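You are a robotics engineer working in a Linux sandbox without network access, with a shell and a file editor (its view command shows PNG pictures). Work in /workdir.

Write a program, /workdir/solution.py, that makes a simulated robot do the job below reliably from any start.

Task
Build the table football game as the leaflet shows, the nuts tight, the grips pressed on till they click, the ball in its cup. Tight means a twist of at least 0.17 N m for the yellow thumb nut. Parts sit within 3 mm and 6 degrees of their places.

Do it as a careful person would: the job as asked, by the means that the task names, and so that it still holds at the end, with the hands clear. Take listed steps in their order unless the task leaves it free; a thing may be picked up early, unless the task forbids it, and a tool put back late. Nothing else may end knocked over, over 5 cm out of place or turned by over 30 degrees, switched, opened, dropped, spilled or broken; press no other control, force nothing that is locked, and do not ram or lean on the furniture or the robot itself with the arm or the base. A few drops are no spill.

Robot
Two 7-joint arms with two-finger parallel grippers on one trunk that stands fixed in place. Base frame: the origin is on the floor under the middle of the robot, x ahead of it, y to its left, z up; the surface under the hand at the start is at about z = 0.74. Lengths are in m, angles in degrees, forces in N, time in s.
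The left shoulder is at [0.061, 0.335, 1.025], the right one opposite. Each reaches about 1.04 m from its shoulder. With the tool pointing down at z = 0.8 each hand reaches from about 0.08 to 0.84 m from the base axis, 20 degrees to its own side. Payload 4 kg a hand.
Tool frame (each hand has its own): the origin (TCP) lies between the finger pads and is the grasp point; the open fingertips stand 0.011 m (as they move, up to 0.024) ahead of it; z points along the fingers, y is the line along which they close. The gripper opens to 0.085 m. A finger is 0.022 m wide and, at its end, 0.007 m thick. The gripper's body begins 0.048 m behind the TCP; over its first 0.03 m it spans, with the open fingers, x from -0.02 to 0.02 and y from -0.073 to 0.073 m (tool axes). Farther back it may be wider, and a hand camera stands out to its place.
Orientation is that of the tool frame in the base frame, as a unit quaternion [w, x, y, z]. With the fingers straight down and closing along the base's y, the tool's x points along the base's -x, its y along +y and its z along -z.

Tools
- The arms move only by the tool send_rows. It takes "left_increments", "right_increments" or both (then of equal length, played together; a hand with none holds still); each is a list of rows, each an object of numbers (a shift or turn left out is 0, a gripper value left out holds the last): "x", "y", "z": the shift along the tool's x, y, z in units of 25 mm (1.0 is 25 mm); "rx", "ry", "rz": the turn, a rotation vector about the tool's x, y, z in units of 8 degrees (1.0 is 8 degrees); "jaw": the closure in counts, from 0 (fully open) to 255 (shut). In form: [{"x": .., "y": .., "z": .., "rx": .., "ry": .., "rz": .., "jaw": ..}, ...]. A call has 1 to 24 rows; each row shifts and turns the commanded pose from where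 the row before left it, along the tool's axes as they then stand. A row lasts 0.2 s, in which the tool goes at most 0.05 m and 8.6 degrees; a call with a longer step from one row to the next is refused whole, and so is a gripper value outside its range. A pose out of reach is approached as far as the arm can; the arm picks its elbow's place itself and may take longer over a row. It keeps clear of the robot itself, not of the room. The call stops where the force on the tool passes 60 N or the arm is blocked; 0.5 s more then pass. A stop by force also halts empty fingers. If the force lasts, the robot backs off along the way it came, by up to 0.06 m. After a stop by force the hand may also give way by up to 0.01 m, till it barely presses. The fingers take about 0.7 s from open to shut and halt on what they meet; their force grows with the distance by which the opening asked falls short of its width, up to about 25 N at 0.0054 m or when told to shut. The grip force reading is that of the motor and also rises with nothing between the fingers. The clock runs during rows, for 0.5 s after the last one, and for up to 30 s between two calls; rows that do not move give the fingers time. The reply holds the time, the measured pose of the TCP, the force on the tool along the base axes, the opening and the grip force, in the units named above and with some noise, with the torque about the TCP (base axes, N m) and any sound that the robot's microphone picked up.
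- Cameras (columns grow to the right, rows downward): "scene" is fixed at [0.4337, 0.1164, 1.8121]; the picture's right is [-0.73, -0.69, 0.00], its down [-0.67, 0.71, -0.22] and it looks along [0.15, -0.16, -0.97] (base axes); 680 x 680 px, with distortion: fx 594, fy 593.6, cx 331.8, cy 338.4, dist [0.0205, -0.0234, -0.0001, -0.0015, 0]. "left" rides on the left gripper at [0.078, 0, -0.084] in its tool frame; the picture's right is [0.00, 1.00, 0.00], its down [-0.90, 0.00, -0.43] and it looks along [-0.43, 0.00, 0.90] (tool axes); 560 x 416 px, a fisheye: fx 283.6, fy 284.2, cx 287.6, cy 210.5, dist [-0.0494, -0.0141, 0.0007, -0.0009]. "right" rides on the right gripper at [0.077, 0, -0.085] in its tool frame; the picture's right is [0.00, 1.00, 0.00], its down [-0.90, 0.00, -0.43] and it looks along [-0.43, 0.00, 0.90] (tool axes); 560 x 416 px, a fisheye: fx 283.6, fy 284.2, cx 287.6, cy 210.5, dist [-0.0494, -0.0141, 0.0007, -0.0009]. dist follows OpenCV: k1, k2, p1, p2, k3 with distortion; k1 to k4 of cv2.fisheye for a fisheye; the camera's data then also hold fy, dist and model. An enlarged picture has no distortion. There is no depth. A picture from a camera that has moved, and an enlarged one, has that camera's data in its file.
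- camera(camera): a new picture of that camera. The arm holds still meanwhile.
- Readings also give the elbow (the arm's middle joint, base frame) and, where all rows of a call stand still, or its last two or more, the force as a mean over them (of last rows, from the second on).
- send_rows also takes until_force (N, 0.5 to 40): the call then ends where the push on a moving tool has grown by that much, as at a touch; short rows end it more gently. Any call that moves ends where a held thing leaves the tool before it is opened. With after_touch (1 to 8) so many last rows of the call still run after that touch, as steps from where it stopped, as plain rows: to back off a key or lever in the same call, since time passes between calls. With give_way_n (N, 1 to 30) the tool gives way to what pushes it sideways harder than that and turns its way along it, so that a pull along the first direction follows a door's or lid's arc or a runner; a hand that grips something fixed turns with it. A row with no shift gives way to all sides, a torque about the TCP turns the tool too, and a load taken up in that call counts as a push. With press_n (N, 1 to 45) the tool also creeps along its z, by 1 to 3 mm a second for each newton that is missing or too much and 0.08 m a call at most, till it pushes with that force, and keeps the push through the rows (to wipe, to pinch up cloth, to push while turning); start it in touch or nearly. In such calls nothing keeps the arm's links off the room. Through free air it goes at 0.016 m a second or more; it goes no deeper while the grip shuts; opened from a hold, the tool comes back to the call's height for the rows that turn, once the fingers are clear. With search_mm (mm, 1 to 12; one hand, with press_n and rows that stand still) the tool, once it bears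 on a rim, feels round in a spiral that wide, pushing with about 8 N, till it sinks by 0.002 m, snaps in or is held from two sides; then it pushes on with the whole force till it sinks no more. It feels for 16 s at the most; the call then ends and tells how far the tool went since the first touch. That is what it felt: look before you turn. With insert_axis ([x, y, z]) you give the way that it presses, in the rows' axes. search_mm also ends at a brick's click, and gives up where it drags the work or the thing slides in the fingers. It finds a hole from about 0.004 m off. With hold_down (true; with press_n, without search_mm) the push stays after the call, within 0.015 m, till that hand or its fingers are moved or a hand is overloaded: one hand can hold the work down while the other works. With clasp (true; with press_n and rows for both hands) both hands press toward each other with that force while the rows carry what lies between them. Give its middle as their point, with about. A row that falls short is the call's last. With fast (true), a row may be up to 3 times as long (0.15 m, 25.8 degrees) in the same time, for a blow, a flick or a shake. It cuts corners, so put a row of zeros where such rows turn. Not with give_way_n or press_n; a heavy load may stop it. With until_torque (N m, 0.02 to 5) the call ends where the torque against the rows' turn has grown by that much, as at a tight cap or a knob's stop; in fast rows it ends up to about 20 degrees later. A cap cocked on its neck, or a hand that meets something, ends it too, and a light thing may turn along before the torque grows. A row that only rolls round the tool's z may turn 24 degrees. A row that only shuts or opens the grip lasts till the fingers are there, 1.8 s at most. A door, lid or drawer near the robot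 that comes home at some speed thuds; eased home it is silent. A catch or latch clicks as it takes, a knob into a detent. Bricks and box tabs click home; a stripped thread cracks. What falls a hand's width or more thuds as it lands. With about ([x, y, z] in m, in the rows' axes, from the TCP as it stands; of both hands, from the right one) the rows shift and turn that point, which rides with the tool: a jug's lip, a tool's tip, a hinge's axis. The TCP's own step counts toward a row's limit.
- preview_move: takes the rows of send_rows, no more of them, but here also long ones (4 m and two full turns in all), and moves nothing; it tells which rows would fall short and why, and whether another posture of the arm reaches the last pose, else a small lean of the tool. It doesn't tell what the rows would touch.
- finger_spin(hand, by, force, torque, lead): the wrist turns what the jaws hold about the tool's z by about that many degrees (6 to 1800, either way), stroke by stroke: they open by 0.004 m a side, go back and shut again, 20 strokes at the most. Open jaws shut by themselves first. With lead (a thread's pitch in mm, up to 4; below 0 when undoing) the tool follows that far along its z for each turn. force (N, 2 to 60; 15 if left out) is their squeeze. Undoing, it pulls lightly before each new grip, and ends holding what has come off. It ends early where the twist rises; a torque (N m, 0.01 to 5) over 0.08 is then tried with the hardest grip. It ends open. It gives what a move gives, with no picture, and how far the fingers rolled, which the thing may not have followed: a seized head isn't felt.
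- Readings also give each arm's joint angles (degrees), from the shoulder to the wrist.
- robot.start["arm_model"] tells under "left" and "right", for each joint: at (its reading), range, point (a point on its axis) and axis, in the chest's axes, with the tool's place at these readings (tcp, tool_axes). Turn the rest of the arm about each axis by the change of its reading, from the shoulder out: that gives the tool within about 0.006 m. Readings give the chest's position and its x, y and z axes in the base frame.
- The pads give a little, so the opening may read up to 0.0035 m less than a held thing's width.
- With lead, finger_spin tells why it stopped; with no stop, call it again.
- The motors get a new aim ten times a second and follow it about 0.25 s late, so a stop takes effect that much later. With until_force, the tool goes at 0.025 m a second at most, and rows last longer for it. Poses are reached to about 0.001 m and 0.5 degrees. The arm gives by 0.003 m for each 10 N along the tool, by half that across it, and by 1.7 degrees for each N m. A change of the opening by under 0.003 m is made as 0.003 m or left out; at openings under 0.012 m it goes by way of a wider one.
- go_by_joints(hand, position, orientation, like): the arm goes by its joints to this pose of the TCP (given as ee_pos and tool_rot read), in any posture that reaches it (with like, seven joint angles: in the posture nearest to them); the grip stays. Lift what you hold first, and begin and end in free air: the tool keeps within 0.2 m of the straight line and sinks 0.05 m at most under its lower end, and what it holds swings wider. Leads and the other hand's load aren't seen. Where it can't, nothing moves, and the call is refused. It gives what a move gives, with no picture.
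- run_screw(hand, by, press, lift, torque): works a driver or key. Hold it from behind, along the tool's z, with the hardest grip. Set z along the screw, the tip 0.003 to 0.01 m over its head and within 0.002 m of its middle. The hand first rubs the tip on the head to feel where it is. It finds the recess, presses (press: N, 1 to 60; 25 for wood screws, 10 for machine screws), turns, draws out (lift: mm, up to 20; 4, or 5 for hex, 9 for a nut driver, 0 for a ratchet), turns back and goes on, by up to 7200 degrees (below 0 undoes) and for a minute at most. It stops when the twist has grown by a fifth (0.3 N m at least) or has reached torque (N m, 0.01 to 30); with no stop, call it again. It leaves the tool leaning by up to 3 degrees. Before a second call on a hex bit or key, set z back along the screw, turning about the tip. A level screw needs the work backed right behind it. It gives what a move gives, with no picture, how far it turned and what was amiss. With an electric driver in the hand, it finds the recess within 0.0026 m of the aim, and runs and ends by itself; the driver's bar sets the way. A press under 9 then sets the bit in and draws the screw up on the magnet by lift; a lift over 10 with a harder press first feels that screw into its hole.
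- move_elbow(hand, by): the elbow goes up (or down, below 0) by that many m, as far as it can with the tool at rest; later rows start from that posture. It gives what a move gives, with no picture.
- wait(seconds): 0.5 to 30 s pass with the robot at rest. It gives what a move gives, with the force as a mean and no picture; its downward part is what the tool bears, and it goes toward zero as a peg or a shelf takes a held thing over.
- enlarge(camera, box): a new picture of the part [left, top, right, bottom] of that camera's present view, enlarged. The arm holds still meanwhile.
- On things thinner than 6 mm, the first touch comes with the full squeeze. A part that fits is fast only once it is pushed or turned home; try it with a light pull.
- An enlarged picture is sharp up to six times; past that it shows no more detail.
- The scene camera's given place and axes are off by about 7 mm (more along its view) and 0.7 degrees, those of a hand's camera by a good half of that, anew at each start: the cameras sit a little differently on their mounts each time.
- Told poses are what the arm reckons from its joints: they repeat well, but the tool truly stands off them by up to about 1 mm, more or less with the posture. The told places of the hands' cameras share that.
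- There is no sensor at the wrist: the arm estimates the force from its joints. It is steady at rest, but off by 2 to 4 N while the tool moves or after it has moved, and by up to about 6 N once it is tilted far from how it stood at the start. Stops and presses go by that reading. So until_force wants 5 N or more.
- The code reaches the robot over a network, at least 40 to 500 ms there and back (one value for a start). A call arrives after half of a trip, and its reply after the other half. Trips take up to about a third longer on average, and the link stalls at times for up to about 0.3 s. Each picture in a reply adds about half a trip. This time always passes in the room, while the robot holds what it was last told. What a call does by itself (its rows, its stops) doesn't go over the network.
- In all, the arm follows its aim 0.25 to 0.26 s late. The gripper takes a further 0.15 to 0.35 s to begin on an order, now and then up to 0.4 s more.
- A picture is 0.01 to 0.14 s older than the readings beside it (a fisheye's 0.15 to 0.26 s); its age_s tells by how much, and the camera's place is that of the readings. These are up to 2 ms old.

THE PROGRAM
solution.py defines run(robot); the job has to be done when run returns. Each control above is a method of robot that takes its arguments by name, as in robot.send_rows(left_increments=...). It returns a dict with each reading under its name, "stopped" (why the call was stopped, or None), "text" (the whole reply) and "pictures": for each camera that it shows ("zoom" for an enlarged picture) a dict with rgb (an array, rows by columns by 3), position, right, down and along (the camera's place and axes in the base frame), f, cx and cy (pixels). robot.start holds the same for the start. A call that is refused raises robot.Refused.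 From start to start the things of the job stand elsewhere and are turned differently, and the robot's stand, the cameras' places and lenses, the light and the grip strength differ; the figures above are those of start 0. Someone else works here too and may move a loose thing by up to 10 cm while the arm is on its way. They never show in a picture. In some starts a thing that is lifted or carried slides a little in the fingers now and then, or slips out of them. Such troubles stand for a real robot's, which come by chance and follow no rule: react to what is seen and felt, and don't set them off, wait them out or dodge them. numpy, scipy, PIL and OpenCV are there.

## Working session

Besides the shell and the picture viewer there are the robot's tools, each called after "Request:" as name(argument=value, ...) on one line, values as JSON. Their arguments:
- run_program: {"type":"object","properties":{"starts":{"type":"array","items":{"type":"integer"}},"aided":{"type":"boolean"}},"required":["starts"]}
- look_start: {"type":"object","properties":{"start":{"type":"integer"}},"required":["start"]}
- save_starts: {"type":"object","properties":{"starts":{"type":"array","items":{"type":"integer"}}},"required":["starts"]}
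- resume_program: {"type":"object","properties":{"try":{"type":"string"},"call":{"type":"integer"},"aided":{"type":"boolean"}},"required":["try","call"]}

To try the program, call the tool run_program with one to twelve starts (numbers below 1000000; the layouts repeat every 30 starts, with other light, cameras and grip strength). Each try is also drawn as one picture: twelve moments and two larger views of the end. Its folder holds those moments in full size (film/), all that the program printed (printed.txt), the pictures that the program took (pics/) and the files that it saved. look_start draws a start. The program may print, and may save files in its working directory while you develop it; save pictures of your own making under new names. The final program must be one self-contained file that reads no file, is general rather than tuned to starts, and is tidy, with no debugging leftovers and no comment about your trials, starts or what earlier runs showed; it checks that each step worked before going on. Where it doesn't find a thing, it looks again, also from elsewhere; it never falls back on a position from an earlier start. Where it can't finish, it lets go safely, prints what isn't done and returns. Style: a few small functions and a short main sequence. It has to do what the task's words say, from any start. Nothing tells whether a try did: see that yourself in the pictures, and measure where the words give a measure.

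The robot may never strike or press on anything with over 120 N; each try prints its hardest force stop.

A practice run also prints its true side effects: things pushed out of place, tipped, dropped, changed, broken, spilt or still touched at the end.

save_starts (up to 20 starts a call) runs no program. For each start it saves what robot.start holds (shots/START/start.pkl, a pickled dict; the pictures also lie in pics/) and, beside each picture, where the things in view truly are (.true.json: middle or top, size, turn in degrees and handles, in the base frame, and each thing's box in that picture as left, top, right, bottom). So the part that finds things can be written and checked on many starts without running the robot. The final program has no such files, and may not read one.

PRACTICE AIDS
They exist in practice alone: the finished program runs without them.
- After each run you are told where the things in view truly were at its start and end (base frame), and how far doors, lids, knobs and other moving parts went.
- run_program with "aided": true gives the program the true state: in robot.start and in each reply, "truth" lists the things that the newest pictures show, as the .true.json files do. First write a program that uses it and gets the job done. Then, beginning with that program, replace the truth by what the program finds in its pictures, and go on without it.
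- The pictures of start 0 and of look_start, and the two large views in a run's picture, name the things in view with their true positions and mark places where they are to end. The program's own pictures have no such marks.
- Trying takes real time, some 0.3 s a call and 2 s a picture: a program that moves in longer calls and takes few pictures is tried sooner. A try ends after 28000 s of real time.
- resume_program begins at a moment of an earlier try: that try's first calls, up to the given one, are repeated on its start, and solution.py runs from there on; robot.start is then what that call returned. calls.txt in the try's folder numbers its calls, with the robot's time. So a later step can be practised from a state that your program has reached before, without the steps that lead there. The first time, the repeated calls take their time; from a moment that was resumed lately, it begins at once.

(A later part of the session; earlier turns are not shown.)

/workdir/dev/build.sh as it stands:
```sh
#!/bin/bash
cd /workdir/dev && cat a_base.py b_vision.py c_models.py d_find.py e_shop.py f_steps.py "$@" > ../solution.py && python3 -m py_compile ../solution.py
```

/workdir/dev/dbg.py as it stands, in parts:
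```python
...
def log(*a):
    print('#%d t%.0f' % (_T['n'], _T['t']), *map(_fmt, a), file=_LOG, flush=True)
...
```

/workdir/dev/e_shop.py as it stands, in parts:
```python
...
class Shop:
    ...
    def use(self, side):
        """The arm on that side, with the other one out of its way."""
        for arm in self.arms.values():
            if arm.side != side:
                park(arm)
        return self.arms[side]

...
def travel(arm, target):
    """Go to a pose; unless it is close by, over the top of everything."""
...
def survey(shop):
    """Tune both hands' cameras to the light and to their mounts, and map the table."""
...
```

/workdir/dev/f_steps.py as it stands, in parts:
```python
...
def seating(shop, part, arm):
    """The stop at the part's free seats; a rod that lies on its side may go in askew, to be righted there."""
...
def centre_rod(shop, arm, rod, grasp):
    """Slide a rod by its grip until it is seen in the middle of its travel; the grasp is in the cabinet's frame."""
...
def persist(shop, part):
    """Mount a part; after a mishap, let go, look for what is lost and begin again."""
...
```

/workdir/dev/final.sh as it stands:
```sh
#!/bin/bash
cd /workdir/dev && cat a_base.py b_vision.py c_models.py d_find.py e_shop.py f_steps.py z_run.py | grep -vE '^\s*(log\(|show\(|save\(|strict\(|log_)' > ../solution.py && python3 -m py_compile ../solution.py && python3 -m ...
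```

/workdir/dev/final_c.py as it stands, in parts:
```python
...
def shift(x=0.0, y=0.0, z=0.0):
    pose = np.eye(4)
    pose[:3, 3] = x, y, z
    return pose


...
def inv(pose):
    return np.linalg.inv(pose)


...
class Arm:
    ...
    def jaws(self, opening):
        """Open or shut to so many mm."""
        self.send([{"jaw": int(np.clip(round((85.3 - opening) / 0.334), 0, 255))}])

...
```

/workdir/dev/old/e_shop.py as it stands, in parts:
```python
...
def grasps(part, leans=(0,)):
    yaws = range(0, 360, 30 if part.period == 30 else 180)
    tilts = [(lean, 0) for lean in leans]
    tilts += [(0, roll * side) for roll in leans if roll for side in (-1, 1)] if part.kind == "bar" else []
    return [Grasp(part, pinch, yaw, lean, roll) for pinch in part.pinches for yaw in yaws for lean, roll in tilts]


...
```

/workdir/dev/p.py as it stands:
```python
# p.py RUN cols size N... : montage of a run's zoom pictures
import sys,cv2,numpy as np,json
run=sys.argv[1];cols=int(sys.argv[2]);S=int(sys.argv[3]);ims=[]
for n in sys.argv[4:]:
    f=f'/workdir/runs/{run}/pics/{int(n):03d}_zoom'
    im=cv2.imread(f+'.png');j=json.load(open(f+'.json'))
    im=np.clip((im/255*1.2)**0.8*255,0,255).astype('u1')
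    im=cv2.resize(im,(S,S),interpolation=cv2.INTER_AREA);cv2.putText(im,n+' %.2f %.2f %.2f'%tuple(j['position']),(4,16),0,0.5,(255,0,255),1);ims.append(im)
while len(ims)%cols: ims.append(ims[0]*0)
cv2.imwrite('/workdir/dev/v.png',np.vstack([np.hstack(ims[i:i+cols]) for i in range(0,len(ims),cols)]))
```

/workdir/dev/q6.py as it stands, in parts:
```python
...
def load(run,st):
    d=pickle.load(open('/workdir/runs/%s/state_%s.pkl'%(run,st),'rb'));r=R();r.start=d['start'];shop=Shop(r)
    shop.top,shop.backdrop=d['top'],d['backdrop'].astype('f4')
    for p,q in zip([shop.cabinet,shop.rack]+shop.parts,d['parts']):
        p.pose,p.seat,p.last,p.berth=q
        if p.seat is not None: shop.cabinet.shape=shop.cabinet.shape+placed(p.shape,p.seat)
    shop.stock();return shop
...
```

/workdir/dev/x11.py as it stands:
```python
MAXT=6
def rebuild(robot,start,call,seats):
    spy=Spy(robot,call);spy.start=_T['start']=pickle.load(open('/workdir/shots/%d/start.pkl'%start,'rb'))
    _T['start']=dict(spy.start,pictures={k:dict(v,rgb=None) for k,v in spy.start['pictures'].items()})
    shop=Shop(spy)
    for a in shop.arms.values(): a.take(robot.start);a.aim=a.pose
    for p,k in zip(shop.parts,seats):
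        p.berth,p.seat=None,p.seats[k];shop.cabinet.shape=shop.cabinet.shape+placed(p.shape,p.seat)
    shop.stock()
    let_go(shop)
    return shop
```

```bash
cd /workdir/dev; sed -n '/^def kit/,$p' c_models.py; cat > x13.py <<'E'
def run(robot):
    shop=rebuild(robot,226,777,[0]*6+[0,1]+[0,1,2,3]+[1,0])
    survey(shop)
    arm,part,rod=shop.use('right'),shop.parts[13],shop.parts[2]
    log(part.name,rod.name)
    seat,part.seat=part.seat,None
    stop=seating(shop,part,arm)[0];best=stop.costs.argmin();part.seat=seat
    tool=stop.poses[best]@part.grasps[best].tool
    arm.jaws(28);travel(arm,tool@shift(z=-0.06))
    centre_rod(shop,arm,rod,inv(shop.cabinet.pose)@tool)
    for p in shop.parts[14:16]:
        if not persist(shop,p): return
    log('DONE')
E
./build.sh dbg.py x11.py x13.py
```

```text
def kit():
    """The game's parts in the order in which the leaflet mounts them."""
    return ([goal_part(colour) for colour in ENDS]
            + [rod_part(*row) for row in RODS]
            + [rail_part() for _ in range(2)]
            + [nut_part() for _ in range(4)]
            + [grip_part(colour) for colour in ENDS for _ in range(2)]
            + [score_bar_part(colour) for colour in ENDS]
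            + [ball_part()])
```

Request:
resume_program(try="049_start226", call=777)

```text
start 226: the program ran to its end; ended at 2599 s after 153 calls; force stops 0; side effects: none; picture: runs/051_start226/film.png
truly, at the start (base frame, m): football cabinet middle [0.78, 0.023, 0.784], turned -85.0 degrees; red defence rod middle [0.714, 0.334, 0.783], turned -90.0 degrees; blue attack rod middle [0.736, 0.294, 0.783], turned 90.0 degrees; red attack rod middle [0.714, 0.426, 0.783], turned -90.0 degrees; blue defence rod middle [0.736, 0.386, 0.783], turned 90.0 degrees; red goal middle [0.703, -0.446, 0.766], turned -114.0 degrees; red score bar middle [0.543, -0.194, 0.757], turned 2.0 degrees; top rail middle [0.533, 0.066, 0.746], turned -90.0 degrees; blue goal middle [0.863, -0.25, 0.766], turned 129.0 degrees; blue score bar middle [0.593, -0.197, 0.757], turned 16.0 degrees; top rail middle [0.585, 0.101, 0.746], turned -86.0 degrees; small ball middle [0.623, 0.36, 0.795], turned -90.0 degrees; red rod grip middle [0.764, -0.215, 0.749], turned -90.0 degrees; blue rod grip middle [0.706, -0.321, 0.749], turned 57.0 degrees; red rod grip middle [0.597, -0.288, 0.749], turned -91.0 degrees; blue rod grip middle [0.514, -0.314, 0.749], turned 95.0 degrees
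truly, at the end (base frame, m): football cabinet middle [0.534, -0.056, 0.784], turned -89.0 degrees; red defence rod middle [0.536, 0.043, 0.786], turned -89.0 degrees; blue attack rod middle [0.56, -0.023, 0.786], turned 91.0 degrees; red attack rod middle [0.538, -0.089, 0.786], turned -89.0 degrees; blue defence rod middle [0.563, -0.155, 0.786], turned 91.0 degrees; red goal middle [0.545, 0.101, 0.778], turned 91.0 degrees; red score bar middle [0.591, -0.402, 0.757], turned -133.0 degrees; top rail middle [0.462, -0.057, 0.81], turned -89.0 degrees; blue goal middle [0.551, -0.213, 0.778], turned -89.0 degrees; blue score bar middle [0.698, -0.52, 0.757], turned -119.0 degrees; top rail middle [0.635, -0.053, 0.81], turned -89.0 degrees; small ball middle [0.623, 0.36, 0.795], turned -90.0 degrees; red rod grip middle [0.409, 0.04, 0.798], turned -89.0 degrees; blue rod grip middle [0.69, -0.152, 0.798], turned 91.0 degrees; red rod grip middle [0.412, -0.092, 0.798], turned -89.0 degrees; blue rod grip middle [0.686, -0.021, 0.798], turned 91.0 degrees
```

```bash
cd /workdir; grep -v "locate\|squeeze\|feel" runs/050_start226/log.txt | cut -c1-200
```

```text
grep: runs/050_start226/log.txt: No such file or directory
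```

```bash
cd /workdir; grep -v "locate\|squeeze\|feel" runs/051_start226/log.txt | cut -c1-200; cd dev; ./final.sh && python3 lint.py; cp ../solution.py final_d.py; diff final_c.py final_d.py
```

```text
#802 t2346 calibrate right 0.712 [549.8 -57.5 740.0 y-88.9] [-0.8 3.1 -5.8 y0.2 s0.3]
#825 t2390 calibrate left 0.6924 [549.2 -55.1 740.0 y-88.7] [1.8 1.0 5.5 y0.3 s0.4]
#828 t2414 red grip red defence rod
#833 t2423 cabinet 0.7908 [549.8 -57.5 740.0 y-88.9] [2.41 0.54 0.  ] -0.1522
#833 t2423 astray red defence rod 0.7246 -4.294
#844 t2441 cabinet 0.8074 [550.0 -57.4 740.0 y-88.9] [-0.04  0.14  0.  ] 0.0238
#844 t2441 astray red defence rod 0.6802 -0.2261
#844 t2441 route blue grip right 1.157 18.5 [709.7 -325.5 767.4 y-33.4] [693.9 -152.7 816.7 y1.1] True
#847 t2446 inspect blue grip 0.853 0.5627 [705.7 -323.4 749.2 y-33.3] (0.0006124,0.1597)
#847 t2446 end 0
#851 t2455 grasp blue grip 0.0183 18.5
#853 t2458 hold blue grip 0.3424 0.8189 0.9982 [-1.82 -0.22 -0.  ] [-1.13 -0.3  -0.88] -1.065  [0. 0. 0.]
#857 t2468 cabinet 0.7106 [549.9 -57.4 740.0 y-88.8] [ 0.   -0.09 -0.  ] 0.06937
#858 t2468 hold blue grip 0.6225 0.6367 0.8506 [-0.04  0.07 -0.  ] [ 0.7   0.   -0.77] -1.433  [-0.91 -0.11 -0.  ]
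#862 t2476 back 0.8628 [408.8 -152.6 811.2 y1.2 s25.0]
#865 t2487 rod backed l [428.5 -151.9 811.5 y1.2 s25.0] off [-0.2  0.1  0.1] F [-2.4  0.   0. ] T [0.02, -0.43, 0.01] o 0 30 J [ 27  48 -27  92   6  24 -49] None
#873 t2499 SOUND heard: snap
#887 t2522 cabinet 0.7933 [549.8 -57.5 740.0 y-88.9] [ 0.11 -0.09 -0.  ] -0.05352
#887 t2522 astray blue defence rod 0.6066 0.9794
#887 t2522 route blue grip right 2.234 18.5 [513.6 -315.5 766.8 y4.4 s15.0] [686.4 -22.2 816.1 y1.1 s15.0] True
#890 t2527 inspect blue grip 0.8623 0.5809 [514.4 -315.9 749.2 y4.7] (0.0003643,0.2322)
#890 t2527 end 0
#893 t2534 grasp blue grip 0.0183 18.5
#895 t2537 hold blue grip 0.7922 0.9151 0.9961 [-0.33 -0.09 -0.  ] [ 0.09 -0.19 -1.16] 0.4029  [-0.91 -0.11 -0.  ]
#899 t2546 cabinet 0.807 [550.4 -57.3 740.0 y-88.9] [-0.19  0.57 -0.  ] -0.04884
#900 t2546 hold blue grip 0.5776 0.6766 0.9387 [-0.7   0.19 -0.  ] [ 1.76 -0.02 -1.98] -4.073  [-1.24 -0.2  -0.  ]
#903 t2552 back 0.8515 [406.6 -21.5 811.2 y1.1 s25.0]
#906 t2561 rod backed l [427.3 -20.9 811.4 y1.2 s25.1] off [0.3 0.1 0.1] F [-1.5 -0.3  1. ] T [0.07, -0.36, -0.06] o 0 28.9 J [ 11  42 -30 109  -4  19 -29] None
#915 t2576 SOUND heard: snap
#930 t2599 cabinet 0.7977 [549.8 -57.5 740.0 y-89.0] [ 0.13 -0.56 -0.  ] -0.06317
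#930 t2599 astray blue attack rod 0.6016 -0.4809
#930 t2599 DONE
1760 ../solution.py
unused globals {'run'}
unused attrs set()
unused methods {'__init__'}
long fit 36
long slide_out 29
long drag 31
unused local matches {'score'}
long lines []
comments []
1651a1652,1671
> def centre_rod(shop, arm, rod, grasp):
>     """Slide a rod by its grip until it is seen in the middle of its travel; the grasp is in the cabinet's frame."""
>     for _ in range(3):
>         views = [look(shop.use(arm.side)), overview(shop, arm, heading(arm.aim))]
>         sight_cabinet(shop, views)
>         seat, bare = shop.cabinet.pose @ rod.seat, placed(cabinet_shape(), shop.cabinet.pose)
>         pose, share, _ = fit(views, rod.shape, seat, [8, 0.5, 0.3, 5, 0.3, 0.3], bare, 0.008)
>         astray = seat[:3, 0] * (inv(seat) @ pose)[0, 3]
>         if share < 0.4 or np.linalg.norm(astray) < 0.0018:
>             return
>         tool = shift(*astray) @ shop.cabinet.pose @ grasp
>         travel(arm, tool @ shift(z=-0.06))
>         arm.check(arm.move(tool, until_force=8), f"no way down to the grip of the {rod.name}")
>         arm.trim(tool)
>         arm.jaws(0)
>         arm.trim(shift(*-astray) @ arm.pose)
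>         arm.jaws(28)
>         arm.move(arm.aim @ shift(z=-0.06))
> 
> 
1672a1693
>     centre_rod(shop, arm, rod, place @ inv(arm.held))
```

Request:
run_program(starts=[234,235,236,237,238,239,240,241,242,243,244,245])

```text
start 234: the program ran to its end; ended at 2353 s after 796 calls; force stops 0; side effects: none; picture: runs/052_start234/film.png
truly, at the start (base frame, m): football cabinet middle [0.718, 0.061, 0.784], turned 93.0 degrees; red defence rod middle [0.663, 0.334, 0.783], turned -90.0 degrees; blue attack rod middle [0.686, 0.294, 0.783], turned 90.0 degrees; red attack rod middle [0.663, 0.426, 0.783], turned -90.0 degrees; blue defence rod middle [0.686, 0.386, 0.783], turned 90.0 degrees; red goal middle [0.644, -0.214, 0.766], turned 13.0 degrees; red score bar middle [0.464, -0.13, 0.757], turned 146.0 degrees; top rail middle [0.47, 0.099, 0.746], turned 95.0 degrees; blue goal middle [0.816, -0.395, 0.766], turned 172.0 degrees; blue score bar middle [0.552, -0.174, 0.757], turned 172.0 degrees; top rail middle [0.549, 0.12, 0.746], turned -82.0 degrees; small ball middle [0.573, 0.36, 0.795], turned -90.0 degrees; red rod grip middle [0.779, -0.254, 0.749], turned -82.0 degrees; blue rod grip middle [0.643, -0.286, 0.749], turned 95.0 degrees; red rod grip middle [0.491, -0.243, 0.749], turned -73.0 degrees; blue rod grip middle [0.524, -0.367, 0.749], turned 67.0 degrees
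truly, at the end (base frame, m): football cabinet middle [0.527, -0.057, 0.784], turned 90.0 degrees; red defence rod middle [0.525, -0.156, 0.786], turned 90.0 degrees; blue attack rod middle [0.502, -0.09, 0.786], turned -91.0 degrees; red attack rod middle [0.526, -0.024, 0.786], turned 90.0 degrees; blue defence rod middle [0.501, 0.042, 0.786], turned -90.0 degrees; red goal middle [0.511, -0.214, 0.778], turned -90.0 degrees; red score bar middle [0.512, -0.202, 0.821], turned 90.0 degrees; top rail middle [0.427, -0.057, 0.81], turned 90.0 degrees; blue goal middle [0.514, 0.101, 0.778], turned 89.0 degrees; blue score bar middle [0.514, 0.09, 0.821], turned 90.0 degrees; top rail middle [0.599, -0.057, 0.81], turned -90.0 degrees; small ball middle [0.622, -0.057, 0.795], turned -90.0 degrees; red rod grip middle [0.651, -0.156, 0.798], turned 90.0 degrees; blue rod grip middle [0.374, 0.043, 0.798], turned -90.0 degrees; red rod grip middle [0.652, -0.024, 0.798], turned 90.0 degrees; blue rod grip middle [0.375, -0.088, 0.798], turned -91.0 degrees
The game is built.

start 235: the program ran to its end; ended at 2325 s after 773 calls; force stops 0; side effects: none; picture: runs/052_start235/film.png
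truly, at the start (base frame, m): football cabinet middle [0.701, -0.001, 0.784], turned -77.0 degrees; red defence rod middle [0.663, 0.284, 0.783], turned -90.0 degrees; blue attack rod middle [0.686, 0.244, 0.783], turned 90.0 degrees; red attack rod middle [0.663, 0.376, 0.783], turned -90.0 degrees; blue defence rod middle [0.686, 0.336, 0.783], turned 90.0 degrees; red goal middle [0.712, -0.272, 0.766], turned -158.0 degrees; red score bar middle [0.495, -0.242, 0.757], turned -176.0 degrees; top rail middle [0.473, 0.04, 0.746], turned -87.0 degrees; blue goal middle [0.884, -0.255, 0.766], turned 95.0 degrees; blue score bar middle [0.534, -0.429, 0.757], turned 95.0 degrees; top rail middle [0.518, 0.01, 0.746], turned -89.0 degrees; small ball middle [0.573, 0.31, 0.795], turned -90.0 degrees; red rod grip middle [0.714, -0.346, 0.749], turned -88.0 degrees; blue rod grip middle [0.63, -0.365, 0.749], turned 76.0 degrees; red rod grip middle [0.554, -0.359, 0.749], turned -106.0 degrees; blue rod grip middle [0.477, -0.37, 0.749], turned 79.0 degrees
truly, at the end (base frame, m): football cabinet middle [0.498, -0.058, 0.784], turned -91.0 degrees; red defence rod middle [0.503, 0.041, 0.786], turned -91.0 degrees; blue attack rod middle [0.525, -0.026, 0.786], turned 89.0 degrees; red attack rod middle [0.501, -0.091, 0.786], turned -91.0 degrees; blue defence rod middle [0.521, -0.158, 0.786], turned 89.0 degrees; red goal middle [0.515, 0.099, 0.778], turned 89.0 degrees; red score bar middle [0.516, 0.088, 0.821], turned 89.0 degrees; top rail middle [0.426, -0.057, 0.81], turned -91.0 degrees; blue goal middle [0.509, -0.216, 0.778], turned -91.0 degrees; blue score bar middle [0.509, -0.204, 0.821], turned 89.0 degrees; top rail middle [0.599, -0.061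, 0.81], turned -91.0 degrees; small ball middle [0.405, -0.056, 0.795], turned -91.0 degrees; red rod grip middle [0.374, -0.089, 0.798], turned -91.0 degrees; blue rod grip middle [0.647, -0.16, 0.798], turned 89.0 degrees; red rod grip middle [0.377, 0.043, 0.798], turned -91.0 degrees; blue rod grip middle [0.652, -0.029, 0.798], turned 89.0 degrees
The game is built.

start 236: the program ran to its end; ended at 1431 s after 519 calls; force stops 0; side effects: none; picture: runs/052_start236/film.png
truly, at the start (base frame, m): football cabinet middle [0.734, 0.005, 0.784], turned -97.0 degrees; red defence rod middle [0.663, 0.284, 0.783], turned -90.0 degrees; blue attack rod middle [0.686, 0.244, 0.783], turned 90.0 degrees; red attack rod middle [0.663, 0.376, 0.783], turned -90.0 degrees; blue defence rod middle [0.686, 0.336, 0.783], turned 90.0 degrees; red goal middle [0.531, -0.542, 0.766], turned 146.0 degrees; red score bar middle [0.428, -0.314, 0.757], turned -177.0 degrees; top rail middle [0.565, 0.059, 0.746], turned -89.0 degrees; blue goal middle [0.779, -0.281, 0.766], turned -83.0 degrees; blue score bar middle [0.652, -0.264, 0.757], turned -47.0 degrees; top rail middle [0.521, -0.057, 0.746], turned 91.0 degrees; small ball middle [0.573, 0.31, 0.795], turned -90.0 degrees; red rod grip middle [0.779, -0.348, 0.749], turned -118.0 degrees; blue rod grip middle [0.636, -0.381, 0.749], turned 91.0 degrees; red rod grip middle [0.537, -0.288, 0.749], turned -66.0 degrees; blue rod grip middle [0.511, -0.352, 0.749], turned 88.0 degrees
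truly, at the end (base frame, m): football cabinet middle [0.5, -0.058, 0.784], turned -91.0 degrees; red defence rod middle [0.663, 0.284, 0.783], turned -90.0 degrees; blue attack rod middle [0.686, 0.244, 0.783], turned 90.0 degrees; red attack rod middle [0.663, 0.376, 0.783], turned -90.0 degrees; blue defence rod middle [0.686, 0.336, 0.783], turned 90.0 degrees; red goal middle [0.518, 0.098, 0.778], turned 89.0 degrees; red score bar middle [0.649, -0.509, 0.757], turned 138.0 degrees; top rail middle [0.474, 0.338, 0.746], turned -90.0 degrees; blue goal middle [0.522, -0.215, 0.81], turned -90.0 degrees; blue score bar middle [0.654, -0.316, 0.757], turned -92.0 degrees; top rail middle [0.672, 0.471, 0.746], turned 165.0 degrees; small ball middle [0.573, 0.31, 0.795], turned -90.0 degrees; red rod grip middle [0.779, -0.348, 0.749], turned -118.0 degrees; blue rod grip middle [0.636, -0.381, 0.749], turned 91.0 degrees; red rod grip middle [0.537, -0.288, 0.749], turned -66.0 degrees; blue rod grip middle [0.511, -0.352, 0.749], turned 88.0 degrees
blue goal: the blue goal isn't seen to sit right
blue goal: the blue goal isn't where it was
blue goal: the blue goal isn't found
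blue goal: no way is found to move the blue goal
blue goal: no way is found to move the blue goal
blue goal: no way is found to move the blue goal
blue goal: no way is found to move the blue goal
blue goal: no way is found to move the blue goal
Not mounted: blue goal, red defence rod, blue attack rod, red attack rod, blue defence rod, top rail, top rail, thumb nut, thumb nut, thumb nut, thumb nut, red grip, red grip, blue grip, blue grip, red score bar, blue score bar, small ball

start 237: the program ran to its end; ended at 2564 s after 864 calls; force stops 0; side effects: none; picture: runs/052_start237/film.png
truly, at the start (base frame, m): football cabinet middle [0.673, 0.062, 0.784], turned -93.0 degrees; red defence rod middle [0.663, 0.334, 0.783], turned -90.0 degrees; blue attack rod middle [0.686, 0.294, 0.783], turned 90.0 degrees; red attack rod middle [0.663, 0.426, 0.783], turned -90.0 degrees; blue defence rod middle [0.686, 0.386, 0.783], turned 90.0 degrees; red goal middle [0.617, -0.232, 0.766], turned -87.0 degrees; red score bar middle [0.565, -0.403, 0.757], turned -34.0 degrees; top rail middle [0.447, 0.155, 0.746], turned -90.0 degrees; blue goal middle [0.69, -0.378, 0.766], turned 42.0 degrees; blue score bar middle [0.619, -0.172, 0.757], turned 79.0 degrees; top rail middle [0.518, 0.065, 0.746], turned -88.0 degrees; small ball middle [0.573, 0.36, 0.795], turned -90.0 degrees; red rod grip middle [0.73, -0.284, 0.749], turned -85.0 degrees; blue rod grip middle [0.656, -0.285, 0.749], turned 96.0 degrees; red rod grip middle [0.476, -0.173, 0.749], turned -88.0 degrees; blue rod grip middle [0.472, -0.221, 0.749], turned 84.0 degrees
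truly, at the end (base frame, m): football cabinet middle [0.499, -0.054, 0.784], turned -90.0 degrees; red defence rod middle [0.503, 0.045, 0.786], turned -90.0 degrees; blue attack rod middle [0.526, -0.021, 0.786], turned 90.0 degrees; red attack rod middle [0.503, -0.087, 0.786], turned -90.0 degrees; blue defence rod middle [0.525, -0.153, 0.786], turned 90.0 degrees; red goal middle [0.515, 0.104, 0.778], turned 90.0 degrees; red score bar middle [0.515, 0.093, 0.821], turned -90.0 degrees; top rail middle [0.427, -0.054, 0.81], turned -91.0 degrees; blue goal middle [0.512, -0.211, 0.778], turned -90.0 degrees; blue score bar middle [0.512, -0.199, 0.821], turned 90.0 degrees; top rail middle [0.6, -0.055, 0.81], turned -91.0 degrees; small ball middle [0.407, -0.053, 0.795], turned -91.0 degrees; red rod grip middle [0.376, -0.086, 0.798], turned -90.0 degrees; blue rod grip middle [0.653, -0.021, 0.798], turned 90.0 degrees; red rod grip middle [0.377, 0.046, 0.798], turned -90.0 degrees; blue rod grip middle [0.651, -0.153, 0.798], turned 90.0 degrees
red goal: the fingers missed the red goal
The game is built.

start 238: the program ran to its end; ended at 2301 s after 813 calls; force stops 0; side effects: none; picture: runs/052_start238/film.png
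truly, at the start (base frame, m): football cabinet middle [0.73, 0.047, 0.784], turned -69.0 degrees; red defence rod middle [0.663, 0.334, 0.783], turned -90.0 degrees; blue attack rod middle [0.686, 0.294, 0.783], turned 90.0 degrees; red attack rod middle [0.663, 0.426, 0.783], turned -90.0 degrees; blue defence rod middle [0.686, 0.386, 0.783], turned 90.0 degrees; red goal middle [0.541, -0.223, 0.766], turned -5.0 degrees; red score bar middle [0.477, -0.179, 0.757], turned -6.0 degrees; top rail middle [0.459, 0.049, 0.746], turned -90.0 degrees; blue goal middle [0.58, -0.469, 0.766], turned -3.0 degrees; blue score bar middle [0.507, -0.393, 0.757], turned 100.0 degrees; top rail middle [0.531, 0.107, 0.746], turned -92.0 degrees; small ball middle [0.573, 0.36, 0.795], turned -90.0 degrees; red rod grip middle [0.737, -0.228, 0.749], turned -100.0 degrees; blue rod grip middle [0.741, -0.337, 0.749], turned 91.0 degrees; red rod grip middle [0.652, -0.258, 0.749], turned -95.0 degrees; blue rod grip middle [0.498, -0.32, 0.749], turned 67.0 degrees
truly, at the end (base frame, m): football cabinet middle [0.497, -0.056, 0.784], turned -90.0 degrees; red defence rod middle [0.5, 0.043, 0.786], turned -90.0 degrees; blue attack rod middle [0.525, -0.023, 0.786], turned 90.0 degrees; red attack rod middle [0.5, -0.089, 0.786], turned -90.0 degrees; blue defence rod middle [0.523, -0.154, 0.786], turned 90.0 degrees; red goal middle [0.513, 0.101, 0.778], turned 90.0 degrees; red score bar middle [0.512, 0.091, 0.821], turned -90.0 degrees; top rail middle [0.425, -0.056, 0.81], turned -90.0 degrees; blue goal middle [0.511, -0.213, 0.778], turned -90.0 degrees; blue score bar middle [0.511, -0.201, 0.821], turned 90.0 degrees; top rail middle [0.597, -0.056,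 0.81], turned -90.0 degrees; small ball middle [0.405, -0.055, 0.795], turned -90.0 degrees; red rod grip middle [0.374, -0.088, 0.798], turned -90.0 degrees; blue rod grip middle [0.65, -0.154, 0.798], turned 90.0 degrees; red rod grip middle [0.374, 0.044, 0.798], turned -90.0 degrees; blue rod grip middle [0.651, -0.023, 0.798], turned 90.0 degrees
blue goal: the fingers missed the blue goal
The game is built.

start 239: the program ran to its end; ended at 2514 s after 897 calls; force stops 0; side effects: none; picture: runs/052_start239/film.png
truly, at the start (base frame, m): football cabinet middle [0.726, 0.027, 0.784], turned -88.0 degrees; red defence rod middle [0.663, 0.284, 0.783], turned -90.0 degrees; blue attack rod middle [0.686, 0.244, 0.783], turned 90.0 degrees; red attack rod middle [0.663, 0.376, 0.783], turned -90.0 degrees; blue defence rod middle [0.686, 0.336, 0.783], turned 90.0 degrees; red goal middle [0.577, -0.242, 0.766], turned 12.0 degrees; red score bar middle [0.49, -0.189, 0.757], turned -5.0 degrees; top rail middle [0.44, -0.028, 0.746], turned -90.0 degrees; blue goal middle [0.759, -0.415, 0.766], turned 57.0 degrees; blue score bar middle [0.687, -0.524, 0.757], turned 120.0 degrees; top rail middle [0.543, 0.069, 0.746], turned -106.0 degrees; small ball middle [0.573, 0.31, 0.795], turned -90.0 degrees; red rod grip middle [0.715, -0.222, 0.749], turned -66.0 degrees; blue rod grip middle [0.733, -0.329, 0.749], turned 82.0 degrees; red rod grip middle [0.605, -0.401, 0.749], turned -85.0 degrees; blue rod grip middle [0.59, -0.337, 0.749], turned 94.0 degrees
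truly, at the end (base frame, m): football cabinet middle [0.497, -0.057, 0.784], turned -90.0 degrees; red defence rod middle [0.501, 0.042, 0.786], turned -91.0 degrees; blue attack rod middle [0.524, -0.024, 0.786], turned 90.0 degrees; red attack rod middle [0.5, -0.09, 0.786], turned -90.0 degrees; blue defence rod middle [0.523, -0.156, 0.786], turned 90.0 degrees; red goal middle [0.513, 0.1, 0.778], turned 90.0 degrees; red score bar middle [0.513, 0.089, 0.821], turned -90.0 degrees; top rail middle [0.597, -0.059, 0.81], turned -91.0 degrees; blue goal middle [0.51, -0.215, 0.778], turned -90.0 degrees; blue score bar middle [0.51, -0.203, 0.821], turned 89.0 degrees; top rail middle [0.426, -0.056, 0.81], turned -91.0 degrees; small ball middle [0.404, -0.055, 0.795], turned -90.0 degrees; red rod grip middle [0.373, -0.09, 0.798], turned -90.0 degrees; blue rod grip middle [0.649, -0.157, 0.798], turned 90.0 degrees; red rod grip middle [0.375, 0.043, 0.798], turned -91.0 degrees; blue rod grip middle [0.65, -0.025, 0.798], turned 90.0 degrees
red score bar: the red score bar has slid in the fingers
red score bar: the red score bar has slid in the fingers
red score bar: the red score bar has slid in the fingers
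The game is built.

start 240: the program ran to its end; ended at 2200 s after 762 calls; force stops 0; side effects: none; picture: runs/052_start240/film.png
truly, at the start (base frame, m): football cabinet middle [0.683, -0.043, 0.784], turned -88.0 degrees; red defence rod middle [0.663, 0.234, 0.783], turned -90.0 degrees; blue attack rod middle [0.686, 0.194, 0.783], turned 90.0 degrees; red attack rod middle [0.663, 0.326, 0.783], turned -90.0 degrees; blue defence rod middle [0.686, 0.286, 0.783], turned 90.0 degrees; red goal middle [0.89, -0.215, 0.766], turned 156.0 degrees; red score bar middle [0.501, -0.505, 0.757], turned -135.0 degrees; top rail middle [0.464, -0.017, 0.746], turned 95.0 degrees; blue goal middle [0.548, -0.305, 0.766], turned 161.0 degrees; blue score bar middle [0.464, -0.246, 0.757], turned -31.0 degrees; top rail middle [0.533, -0.057, 0.746], turned -92.0 degrees; small ball middle [0.573, 0.26, 0.795], turned -90.0 degrees; red rod grip middle [0.788, -0.298, 0.749], turned -80.0 degrees; blue rod grip middle [0.712, -0.348, 0.749], turned 60.0 degrees; red rod grip middle [0.622, -0.45, 0.749], turned -70.0 degrees; blue rod grip middle [0.529, -0.41, 0.749], turned 81.0 degrees
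truly, at the end (base frame, m): football cabinet middle [0.498, -0.058, 0.784], turned -91.0 degrees; red defence rod middle [0.502, 0.039, 0.786], turned -91.0 degrees; blue attack rod middle [0.525, -0.026, 0.786], turned 89.0 degrees; red attack rod middle [0.5, -0.091, 0.786], turned -91.0 degrees; blue defence rod middle [0.523, -0.158, 0.786], turned 89.0 degrees; red goal middle [0.514, 0.099, 0.778], turned 89.0 degrees; red score bar middle [0.515, 0.088, 0.821], turned -91.0 degrees; top rail middle [0.426, -0.057, 0.81], turned 89.0 degrees; blue goal middle [0.511, -0.216, 0.778], turned -91.0 degrees; blue score bar middle [0.51, -0.204, 0.821], turned -91.0 degrees; top rail middle [0.599, -0.061, 0.81], turned -91.0 degrees; small ball middle [0.405, -0.058, 0.795], turned -93.0 degrees; red rod grip middle [0.374, -0.09, 0.798], turned -91.0 degrees; blue rod grip middle [0.649, -0.16, 0.798], turned 89.0 degrees; red rod grip middle [0.375, 0.043, 0.798], turned -91.0 degrees; blue rod grip middle [0.652, -0.028, 0.798], turned 89.0 degrees
blue goal: the fingers missed the blue goal
The game is built.

start 241: the program ran to its end; ended at 2695 s after 897 calls; force stops 0; side effects: none; picture: runs/052_start241/film.png
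truly, at the start (base frame, m): football cabinet middle [0.728, 0.076, 0.784], turned -100.0 degrees; red defence rod middle [0.664, 0.334, 0.783], turned -90.0 degrees; blue attack rod middle [0.686, 0.294, 0.783], turned 90.0 degrees; red attack rod middle [0.664, 0.426, 0.783], turned -90.0 degrees; blue defence rod middle [0.686, 0.386, 0.783], turned 90.0 degrees; red goal middle [0.901, -0.2, 0.766], turned -154.0 degrees; red score bar middle [0.516, -0.206, 0.757], turned 28.0 degrees; top rail middle [0.467, 0.06, 0.746], turned -90.0 degrees; blue goal middle [0.642, -0.462, 0.766], turned -104.0 degrees; blue score bar middle [0.555, -0.065, 0.757], turned -178.0 degrees; top rail middle [0.431, 0.071, 0.746], turned -91.0 degrees; small ball middle [0.573, 0.36, 0.795], turned -90.0 degrees; red rod grip middle [0.786, -0.248, 0.749], turned -99.0 degrees; blue rod grip middle [0.684, -0.26, 0.749], turned 109.0 degrees; red rod grip middle [0.674, -0.342, 0.749], turned -81.0 degrees; blue rod grip middle [0.527, -0.333, 0.749], turned 74.0 degrees
truly, at the end (base frame, m): football cabinet middle [0.499, -0.055, 0.784], turned -90.0 degrees; red defence rod middle [0.504, 0.044, 0.786], turned -90.0 degrees; blue attack rod middle [0.525, -0.022, 0.786], turned 90.0 degrees; red attack rod middle [0.502, -0.088, 0.786], turned -90.0 degrees; blue defence rod middle [0.525, -0.154, 0.786], turned 90.0 degrees; red goal middle [0.514, 0.102, 0.778], turned 90.0 degrees; red score bar middle [0.514, 0.091, 0.821], turned -90.0 degrees; top rail middle [0.428, -0.054, 0.81], turned 90.0 degrees; blue goal middle [0.512, -0.213, 0.778], turned -90.0 degrees; blue score bar middle [0.513, -0.201, 0.821], turned 90.0 degrees; top rail middle [0.6, -0.055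, 0.81], turned -90.0 degrees; small ball middle [0.406, -0.054, 0.795], turned -91.0 degrees; red rod grip middle [0.376, -0.088, 0.798], turned -90.0 degrees; blue rod grip middle [0.651, -0.154, 0.798], turned 90.0 degrees; red rod grip middle [0.378, 0.044, 0.798], turned -90.0 degrees; blue rod grip middle [0.652, -0.023, 0.798], turned 90.0 degrees
The game is built.

start 242: the program ran to its end; ended at 2351 s after 820 calls; force stops 0; side effects: none; picture: runs/052_start242/film.png
truly, at the start (base frame, m): football cabinet middle [0.694, 0.065, 0.784], turned -87.0 degrees; red defence rod middle [0.663, 0.334, 0.783], turned -90.0 degrees; blue attack rod middle [0.686, 0.294, 0.783], turned 90.0 degrees; red attack rod middle [0.663, 0.426, 0.783], turned -90.0 degrees; blue defence rod middle [0.686, 0.386, 0.783], turned 90.0 degrees; red goal middle [0.724, -0.374, 0.766], turned 37.0 degrees; red score bar middle [0.476, -0.192, 0.757], turned 175.0 degrees; top rail middle [0.464, 0.062, 0.746], turned -90.0 degrees; blue goal middle [0.575, -0.392, 0.766], turned -127.0 degrees; blue score bar middle [0.552, -0.202, 0.757], turned -25.0 degrees; top rail middle [0.526, 0.084, 0.746], turned -98.0 degrees; small ball middle [0.573, 0.36, 0.795], turned -90.0 degrees; red rod grip middle [0.721, -0.295, 0.749], turned -90.0 degrees; blue rod grip middle [0.65, -0.187, 0.749], turned 91.0 degrees; red rod grip middle [0.598, -0.302, 0.749], turned -104.0 degrees; blue rod grip middle [0.496, -0.305, 0.749], turned 121.0 degrees
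truly, at the end (base frame, m): football cabinet middle [0.497, -0.056, 0.784], turned -90.0 degrees; red defence rod middle [0.501, 0.043, 0.786], turned -90.0 degrees; blue attack rod middle [0.524, -0.023, 0.786], turned 90.0 degrees; red attack rod middle [0.501, -0.089, 0.786], turned -90.0 degrees; blue defence rod middle [0.522, -0.155, 0.786], turned 90.0 degrees; red goal middle [0.512, 0.102, 0.778], turned 90.0 degrees; red score bar middle [0.511, 0.09, 0.821], turned 90.0 degrees; top rail middle [0.426, -0.057, 0.81], turned -90.0 degrees; blue goal middle [0.512, -0.213, 0.778], turned -90.0 degrees; blue score bar middle [0.511, -0.201, 0.821], turned -90.0 degrees; top rail middle [0.597, -0.056, 0.81], turned -90.0 degrees; small ball middle [0.405, -0.056, 0.795], turned -90.0 degrees; red rod grip middle [0.374, -0.09, 0.798], turned -90.0 degrees; blue rod grip middle [0.648, -0.154, 0.798], turned 90.0 degrees; red rod grip middle [0.374, 0.044, 0.798], turned -90.0 degrees; blue rod grip middle [0.651, -0.023, 0.798], turned 90.0 degrees
red goal: no way down to the red goal (stopped in row 3 (right hand): the force on the tool changed by as much as was asked)
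The game is built.

start 243: the program ran to its end; ended at 2721 s after 872 calls; force stops 0; side effects: none; picture: runs/052_start243/film.png
truly, at the start (base frame, m): football cabinet middle [0.683, 0.045, 0.784], turned -92.0 degrees; red defence rod middle [0.664, 0.334, 0.783], turned -90.0 degrees; blue attack rod middle [0.686, 0.294, 0.783], turned 90.0 degrees; red attack rod middle [0.664, 0.426, 0.783], turned -90.0 degrees; blue defence rod middle [0.686, 0.386, 0.783], turned 90.0 degrees; red goal middle [0.696, -0.204, 0.766], turned 0.0 degrees; red score bar middle [0.498, -0.176, 0.757], turned -7.0 degrees; top rail middle [0.465, 0.091, 0.746], turned -89.0 degrees; blue goal middle [0.662, -0.405, 0.766], turned -134.0 degrees; blue score bar middle [0.54, -0.19, 0.757], turned 0.0 degrees; top rail middle [0.516, 0.133, 0.746], turned -83.0 degrees; small ball middle [0.573, 0.36, 0.795], turned -90.0 degrees; red rod grip middle [0.762, -0.257, 0.749], turned -62.0 degrees; blue rod grip middle [0.629, -0.325, 0.749], turned 108.0 degrees; red rod grip middle [0.549, -0.334, 0.749], turned -91.0 degrees; blue rod grip middle [0.479, -0.33, 0.749], turned 120.0 degrees
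truly, at the end (base frame, m): football cabinet middle [0.498, -0.056, 0.784], turned -90.0 degrees; red defence rod middle [0.502, 0.042, 0.786], turned -91.0 degrees; blue attack rod middle [0.525, -0.024, 0.786], turned 90.0 degrees; red attack rod middle [0.501, -0.09, 0.786], turned -90.0 degrees; blue defence rod middle [0.524, -0.156, 0.786], turned 90.0 degrees; red goal middle [0.514, 0.101, 0.778], turned 90.0 degrees; red score bar middle [0.514, 0.09, 0.821], turned -91.0 degrees; top rail middle [0.427, -0.056, 0.81], turned -90.0 degrees; blue goal middle [0.511, -0.214, 0.778], turned -90.0 degrees; blue score bar middle [0.511, -0.202, 0.821], turned -90.0 degrees; top rail middle [0.598, -0.057, 0.81], turned -90.0 degrees; small ball middle [0.405, -0.056, 0.795], turned -91.0 degrees; red rod grip middle [0.375, -0.09, 0.798], turned -90.0 degrees; blue rod grip middle [0.651, -0.156, 0.798], turned 90.0 degrees; red rod grip middle [0.375, 0.044, 0.798], turned -91.0 degrees; blue rod grip middle [0.651, -0.025, 0.798], turned 90.0 degrees
red goal: the top rail slipped out of the fingers
blue goal: the blue goal has slid in the fingers
The game is built.

start 244: the program ran to its end; ended at 2414 s after 857 calls; force stops 0; side effects: none; picture: runs/052_start244/film.png
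truly, at the start (base frame, m): football cabinet middle [0.658, 0.185, 0.784], turned -89.0 degrees; red defence rod middle [0.663, 0.434, 0.783], turned -90.0 degrees; blue attack rod middle [0.686, 0.394, 0.783], turned 90.0 degrees; red attack rod middle [0.663, 0.526, 0.783], turned -90.0 degrees; blue defence rod middle [0.686, 0.486, 0.783], turned 90.0 degrees; red goal middle [0.814, -0.206, 0.766], turned -88.0 degrees; red score bar middle [0.481, -0.282, 0.757], turned -74.0 degrees; top rail middle [0.458, 0.177, 0.746], turned 91.0 degrees; blue goal middle [0.644, -0.399, 0.766], turned 15.0 degrees; blue score bar middle [0.632, -0.11, 0.757], turned 30.0 degrees; top rail middle [0.502, 0.188, 0.746], turned -93.0 degrees; small ball middle [0.573, 0.46, 0.795], turned -90.0 degrees; red rod grip middle [0.764, -0.072, 0.749], turned -99.0 degrees; blue rod grip middle [0.661, -0.204, 0.749], turned 113.0 degrees; red rod grip middle [0.588, -0.214, 0.749], turned -76.0 degrees; blue rod grip middle [0.514, -0.195, 0.749], turned 65.0 degrees
truly, at the end (base frame, m): football cabinet middle [0.496, -0.057, 0.784], turned -90.0 degrees; red defence rod middle [0.5, 0.042, 0.786], turned -90.0 degrees; blue attack rod middle [0.524, -0.025, 0.786], turned 89.0 degrees; red attack rod middle [0.5, -0.091, 0.786], turned -90.0 degrees; blue defence rod middle [0.523, -0.156, 0.786], turned 90.0 degrees; red goal middle [0.511, 0.1, 0.778], turned 90.0 degrees; red score bar middle [0.511, 0.088, 0.821], turned -90.0 degrees; top rail middle [0.425, -0.058, 0.81], turned -90.0 degrees; blue goal middle [0.511, -0.215, 0.778], turned -90.0 degrees; blue score bar middle [0.511, -0.204, 0.821], turned -90.0 degrees; top rail middle [0.596, -0.058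, 0.81], turned -90.0 degrees; small ball middle [0.404, -0.057, 0.795], turned -91.0 degrees; red rod grip middle [0.373, -0.091, 0.798], turned -90.0 degrees; blue rod grip middle [0.649, -0.157, 0.798], turned 90.0 degrees; red rod grip middle [0.374, 0.042, 0.798], turned -90.0 degrees; blue rod grip middle [0.65, -0.026, 0.798], turned 89.0 degrees
The game is built.

start 245: the program ran to its end; ended at 892 s after 303 calls; force stops 0; side effects: none; picture: runs/052_start245/film.png
truly, at the start (base frame, m): football cabinet middle [0.71, 0.066, 0.784], turned -89.0 degrees; red defence rod middle [0.663, 0.334, 0.783], turned -90.0 degrees; blue attack rod middle [0.686, 0.294, 0.783], turned 90.0 degrees; red attack rod middle [0.663, 0.426, 0.783], turned -90.0 degrees; blue defence rod middle [0.686, 0.386, 0.783], turned 90.0 degrees; red goal middle [0.651, -0.177, 0.766], turned 123.0 degrees; red score bar middle [0.551, -0.468, 0.757], turned -74.0 degrees; top rail middle [0.479, 0.033, 0.746], turned -90.0 degrees; blue goal middle [0.84, -0.167, 0.766], turned 92.0 degrees; blue score bar middle [0.585, -0.248, 0.757], turned 86.0 degrees; top rail middle [0.561, 0.063, 0.746], turned -89.0 degrees; small ball middle [0.573, 0.36, 0.795], turned -90.0 degrees; red rod grip middle [0.797, -0.232, 0.749], turned -75.0 degrees; blue rod grip middle [0.742, -0.296, 0.749], turned 112.0 degrees; red rod grip middle [0.671, -0.31, 0.749], turned -69.0 degrees; blue rod grip middle [0.464, -0.314, 0.749], turned 62.0 degrees
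truly, at the end (base frame, m): football cabinet middle [0.71, 0.066, 0.784], turned -89.0 degrees; red defence rod middle [0.663, 0.334, 0.783], turned -90.0 degrees; blue attack rod middle [0.686, 0.294, 0.783], turned 90.0 degrees; red attack rod middle [0.663, 0.426, 0.783], turned -90.0 degrees; blue defence rod middle [0.686, 0.386, 0.783], turned 90.0 degrees; red goal middle [0.724, -0.385, 0.766], turned 123.0 degrees; red score bar middle [0.551, -0.468, 0.757], turned -74.0 degrees; top rail middle [0.479, 0.033, 0.746], turned -90.0 degrees; blue goal middle [0.84, -0.167, 0.766], turned 92.0 degrees; blue score bar middle [0.587, -0.232, 0.747], turned 79.0 degrees; top rail middle [0.561, 0.063, 0.746], turned -89.0 degrees; small ball middle [0.573, 0.36, 0.795], turned -90.0 degrees; red rod grip middle [0.797, -0.232, 0.749], turned -75.0 degrees; blue rod grip middle [0.742, -0.296, 0.749], turned 112.0 degrees; red rod grip middle [0.671, -0.31, 0.749], turned -69.0 degrees; blue rod grip middle [0.464, -0.314, 0.749], turned 62.0 degrees
red goal: the blue score bar slipped out of the fingers
red goal: no way is found to move the blue score bar
red goal: no way is found to move the blue score bar
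red goal: no way is found to move the blue score bar
red goal: no way is found to move the blue score bar
red goal: no way is found to move the blue score bar
red goal: no way is found to move the blue score bar
red goal: no way is found to move the blue score bar
Not mounted: red goal, blue goal, red defence rod, blue attack rod, red attack rod, blue defence rod, top rail, top rail, thumb nut, thumb nut, thumb nut, thumb nut, red grip, red grip, blue grip, blue grip, red score bar, blue score bar, small ball
```

```bash
cd /workdir; for s in 236 245; do python3 - $s <<'E'
import sys,glob,os,json
d='/workdir/runs/052_start'+sys.argv[1]
en=[l.split()[0] for l in open(d+'/calls.txt') if 'enlarge' in l]
pics=sorted(int(os.path.basename(f).split('_')[0]) for f in glob.glob(d+'/pics/*_zoom.png'))
o=[]
for p,c in zip(pics,en):
    j=json.load(open(f'{d}/pics/{p:03d}_zoom.json'));o.append('%d(c%s %.2f,%.2f,%.2f f%d)'%(p,c,*j['position'],j['f']))
print(sys.argv[1],' '.join(o[14:62] if sys.argv[1]=='245' else o[60:125]))
E
done
```

```text
236 260(c223 0.56,-0.22,0.97 f461) 297(c258 0.57,-0.21,0.97 f740) 298(c259 0.57,-0.21,0.97 f220) 300(c261 0.54,-0.06,1.01 f220) 306(c266 0.57,0.58,1.08 f220) 308(c268 0.74,0.47,1.11 f220) 310(c270 0.74,0.20,1.11 f220) 312(c272 0.58,0.18,1.09 f220) 317(c277 0.58,-0.36,1.08 f220) 319(c279 0.74,-0.37,1.10 f220) 322(c281 0.74,-0.10,1.10 f220) 324(c283 0.58,-0.06,1.08 f220) 326(c285 0.56,-0.32,1.04 f288) 328(c287 0.61,-0.15,1.04 f260) 330(c289 0.44,-0.13,1.04 f255) 336(c294 0.44,-0.41,0.87 f969) 338(c296 0.38,-0.39,0.94 f870) 340(c298 0.38,-0.46,0.94 f1071) 345(c303 0.58,0.48,1.08 f220) 347(c305 0.74,0.39,1.10 f220) 349(c307 0.74,0.12,1.11 f220) 351(c309 0.58,0.08,1.08 f220) 355(c312 0.58,-0.46,1.08 f220) 357(c314 0.74,-0.46,1.11 f220) 359(c316 0.74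,-0.18,1.11 f220) 361(c318 0.58,-0.16,1.08 f220) 363(c320 0.51,-0.30,1.04 f376) 365(c322 0.64,-0.18,1.04 f377) 367(c324 0.49,-0.07,1.04 f339) 372(c328 0.51,-0.30,1.04 f377) 374(c330 0.63,-0.18,1.04 f375) 376(c332 0.48,-0.07,1.04 f333) 386(c341 0.58,0.54,1.08 f220) 388(c343 0.74,0.44,1.11 f220) 390(c345 0.74,0.17,1.11 f220) 392(c347 0.58,0.14,1.08 f220) 395(c350 0.58,-0.40,1.08 f220) 397(c352 0.74,-0.40,1.11 f220) 399(c354 0.74,-0.13,1.11 f220) 401(c356 0.58,-0.10,1.08 f220) 404(c358 0.55,-0.30,1.04 f338) 406(c360 0.63,-0.14,1.04 f284) 408(c362 0.46,-0.09,1.04 f259) 413(c366 0.76,-0.61,1.00 f329) 415(c368 0.89,-0.51,1.06 f449) 417(c370 0.83,-0.39,1.00 f400) 424(c377 0.57,0.44,1.08 f220) 426(c379 0.74,0.35,1.11 f220) 428(c381 0.74,0.08,1.11 f220) 430(c383 0.57,0.04,1.08 f220) 434(c386 0.57,-0.50,1.08 f220) 436(c388 0.74,-0.49,1.11 f220) 438(c390 0.74,-0.22,1.11 f220) 440(c392 0.57,-0.20,1.08 f220) 442(c394 0.75,-0.61,0.99 f285) 446(c398 0.87,-0.59,1.05 f291) 448(c400 0.85,-0.41,1.01 f283) 452(c403 0.72,-0.64,0.98 f307) 456(c407 0.87,-0.63,1.05 f287) 458(c409 0.85,-0.46,1.01 f277) 465(c416 0.58,0.50,1.08 f220) 467(c418 0.74,0.41,1.11 f220) 469(c420 0.74,0.14,1.11 f220) 471(c422 0.58,0.10,1.08 f220) 474(c425 0.58,-0.44,1.08 f220)
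245 53(c41 0.64,-0.04,1.03 f220) 55(c43 0.56,0.08,1.03 f220) 63(c49 0.70,-0.15,0.97 f845) 65(c51 0.66,-0.09,1.01 f893) 71(c56 0.70,-0.15,0.94 f473) 80(c63 0.66,-0.25,0.96 f658) 92(c73 0.58,0.58,1.08 f220) 94(c75 0.74,0.47,1.11 f220) 97(c77 0.74,0.20,1.10 f220) 99(c79 0.58,0.18,1.08 f220) 105(c84 0.58,-0.36,1.08 f220) 107(c86 0.74,-0.37,1.11 f220) 109(c88 0.74,-0.10,1.11 f220) 111(c90 0.57,-0.06,1.08 f220) 114(c92 0.62,-0.36,1.04 f275) 116(c94 0.69,-0.19,1.05 f256) 118(c96 0.51,-0.16,1.05 f239) 124(c101 0.51,-0.08,0.94 f1154) 130(c106 0.51,-0.08,0.91 f1107) 146(c120 0.62,-0.36,1.04 f274) 150(c124 0.69,-0.19,1.05 f256) 152(c126 0.51,-0.16,1.04 f239) 158(c131 0.58,0.48,1.08 f220) 160(c133 0.74,0.39,1.10 f220) 162(c135 0.74,0.12,1.11 f220) 164(c137 0.58,0.08,1.09 f220) 168(c140 0.58,-0.46,1.08 f220) 170(c142 0.74,-0.46,1.11 f220) 172(c144 0.74,-0.18,1.11 f220) 174(c146 0.58,-0.16,1.08 f220) 176(c148 0.56,-0.36,1.05 f304) 181(c152 0.70,-0.25,1.05 f328) 183(c154 0.57,-0.13,1.05 f329) 191(c161 0.58,0.54,1.08 f220) 193(c163 0.74,0.44,1.11 f220) 195(c165 0.74,0.17,1.11 f220) 197(c167 0.58,0.14,1.08 f220) 201(c170 0.58,-0.40,1.08 f220) 203(c172 0.74,-0.40,1.11 f220) 205(c174 0.74,-0.13,1.11 f220) 207(c176 0.58,-0.10,1.09 f220) 209(c178 0.60,-0.37,1.05 f328) 211(c180 0.70,-0.22,1.04 f285) 213(c182 0.53,-0.14,1.04 f259) 221(c189 0.57,0.44,1.08 f220) 223(c191 0.74,0.35,1.11 f220) 225(c193 0.74,0.08,1.11 f220) 227(c195 0.57,0.04,1.08 f220)
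```

Request:
save_starts(starts=[236,245])

```text
shots/236: start.pkl, pics/000_scene.true.json, pics/000_right.true.json, pics/000_left.true.json
shots/245: start.pkl, pics/000_scene.true.json, pics/000_right.true.json, pics/000_left.true.json
```

```bash
cd /workdir; python3 dev/p.py 052_start236 4 400 260 297 298 300 326 328 330 336 404 406 408 415; cp dev/v.png dev/v2.png; python3 dev/p.py 052_start245 4 400 114 116 118 124 130 146 150 152 176 181 183 209
```

```text
(no output)
```

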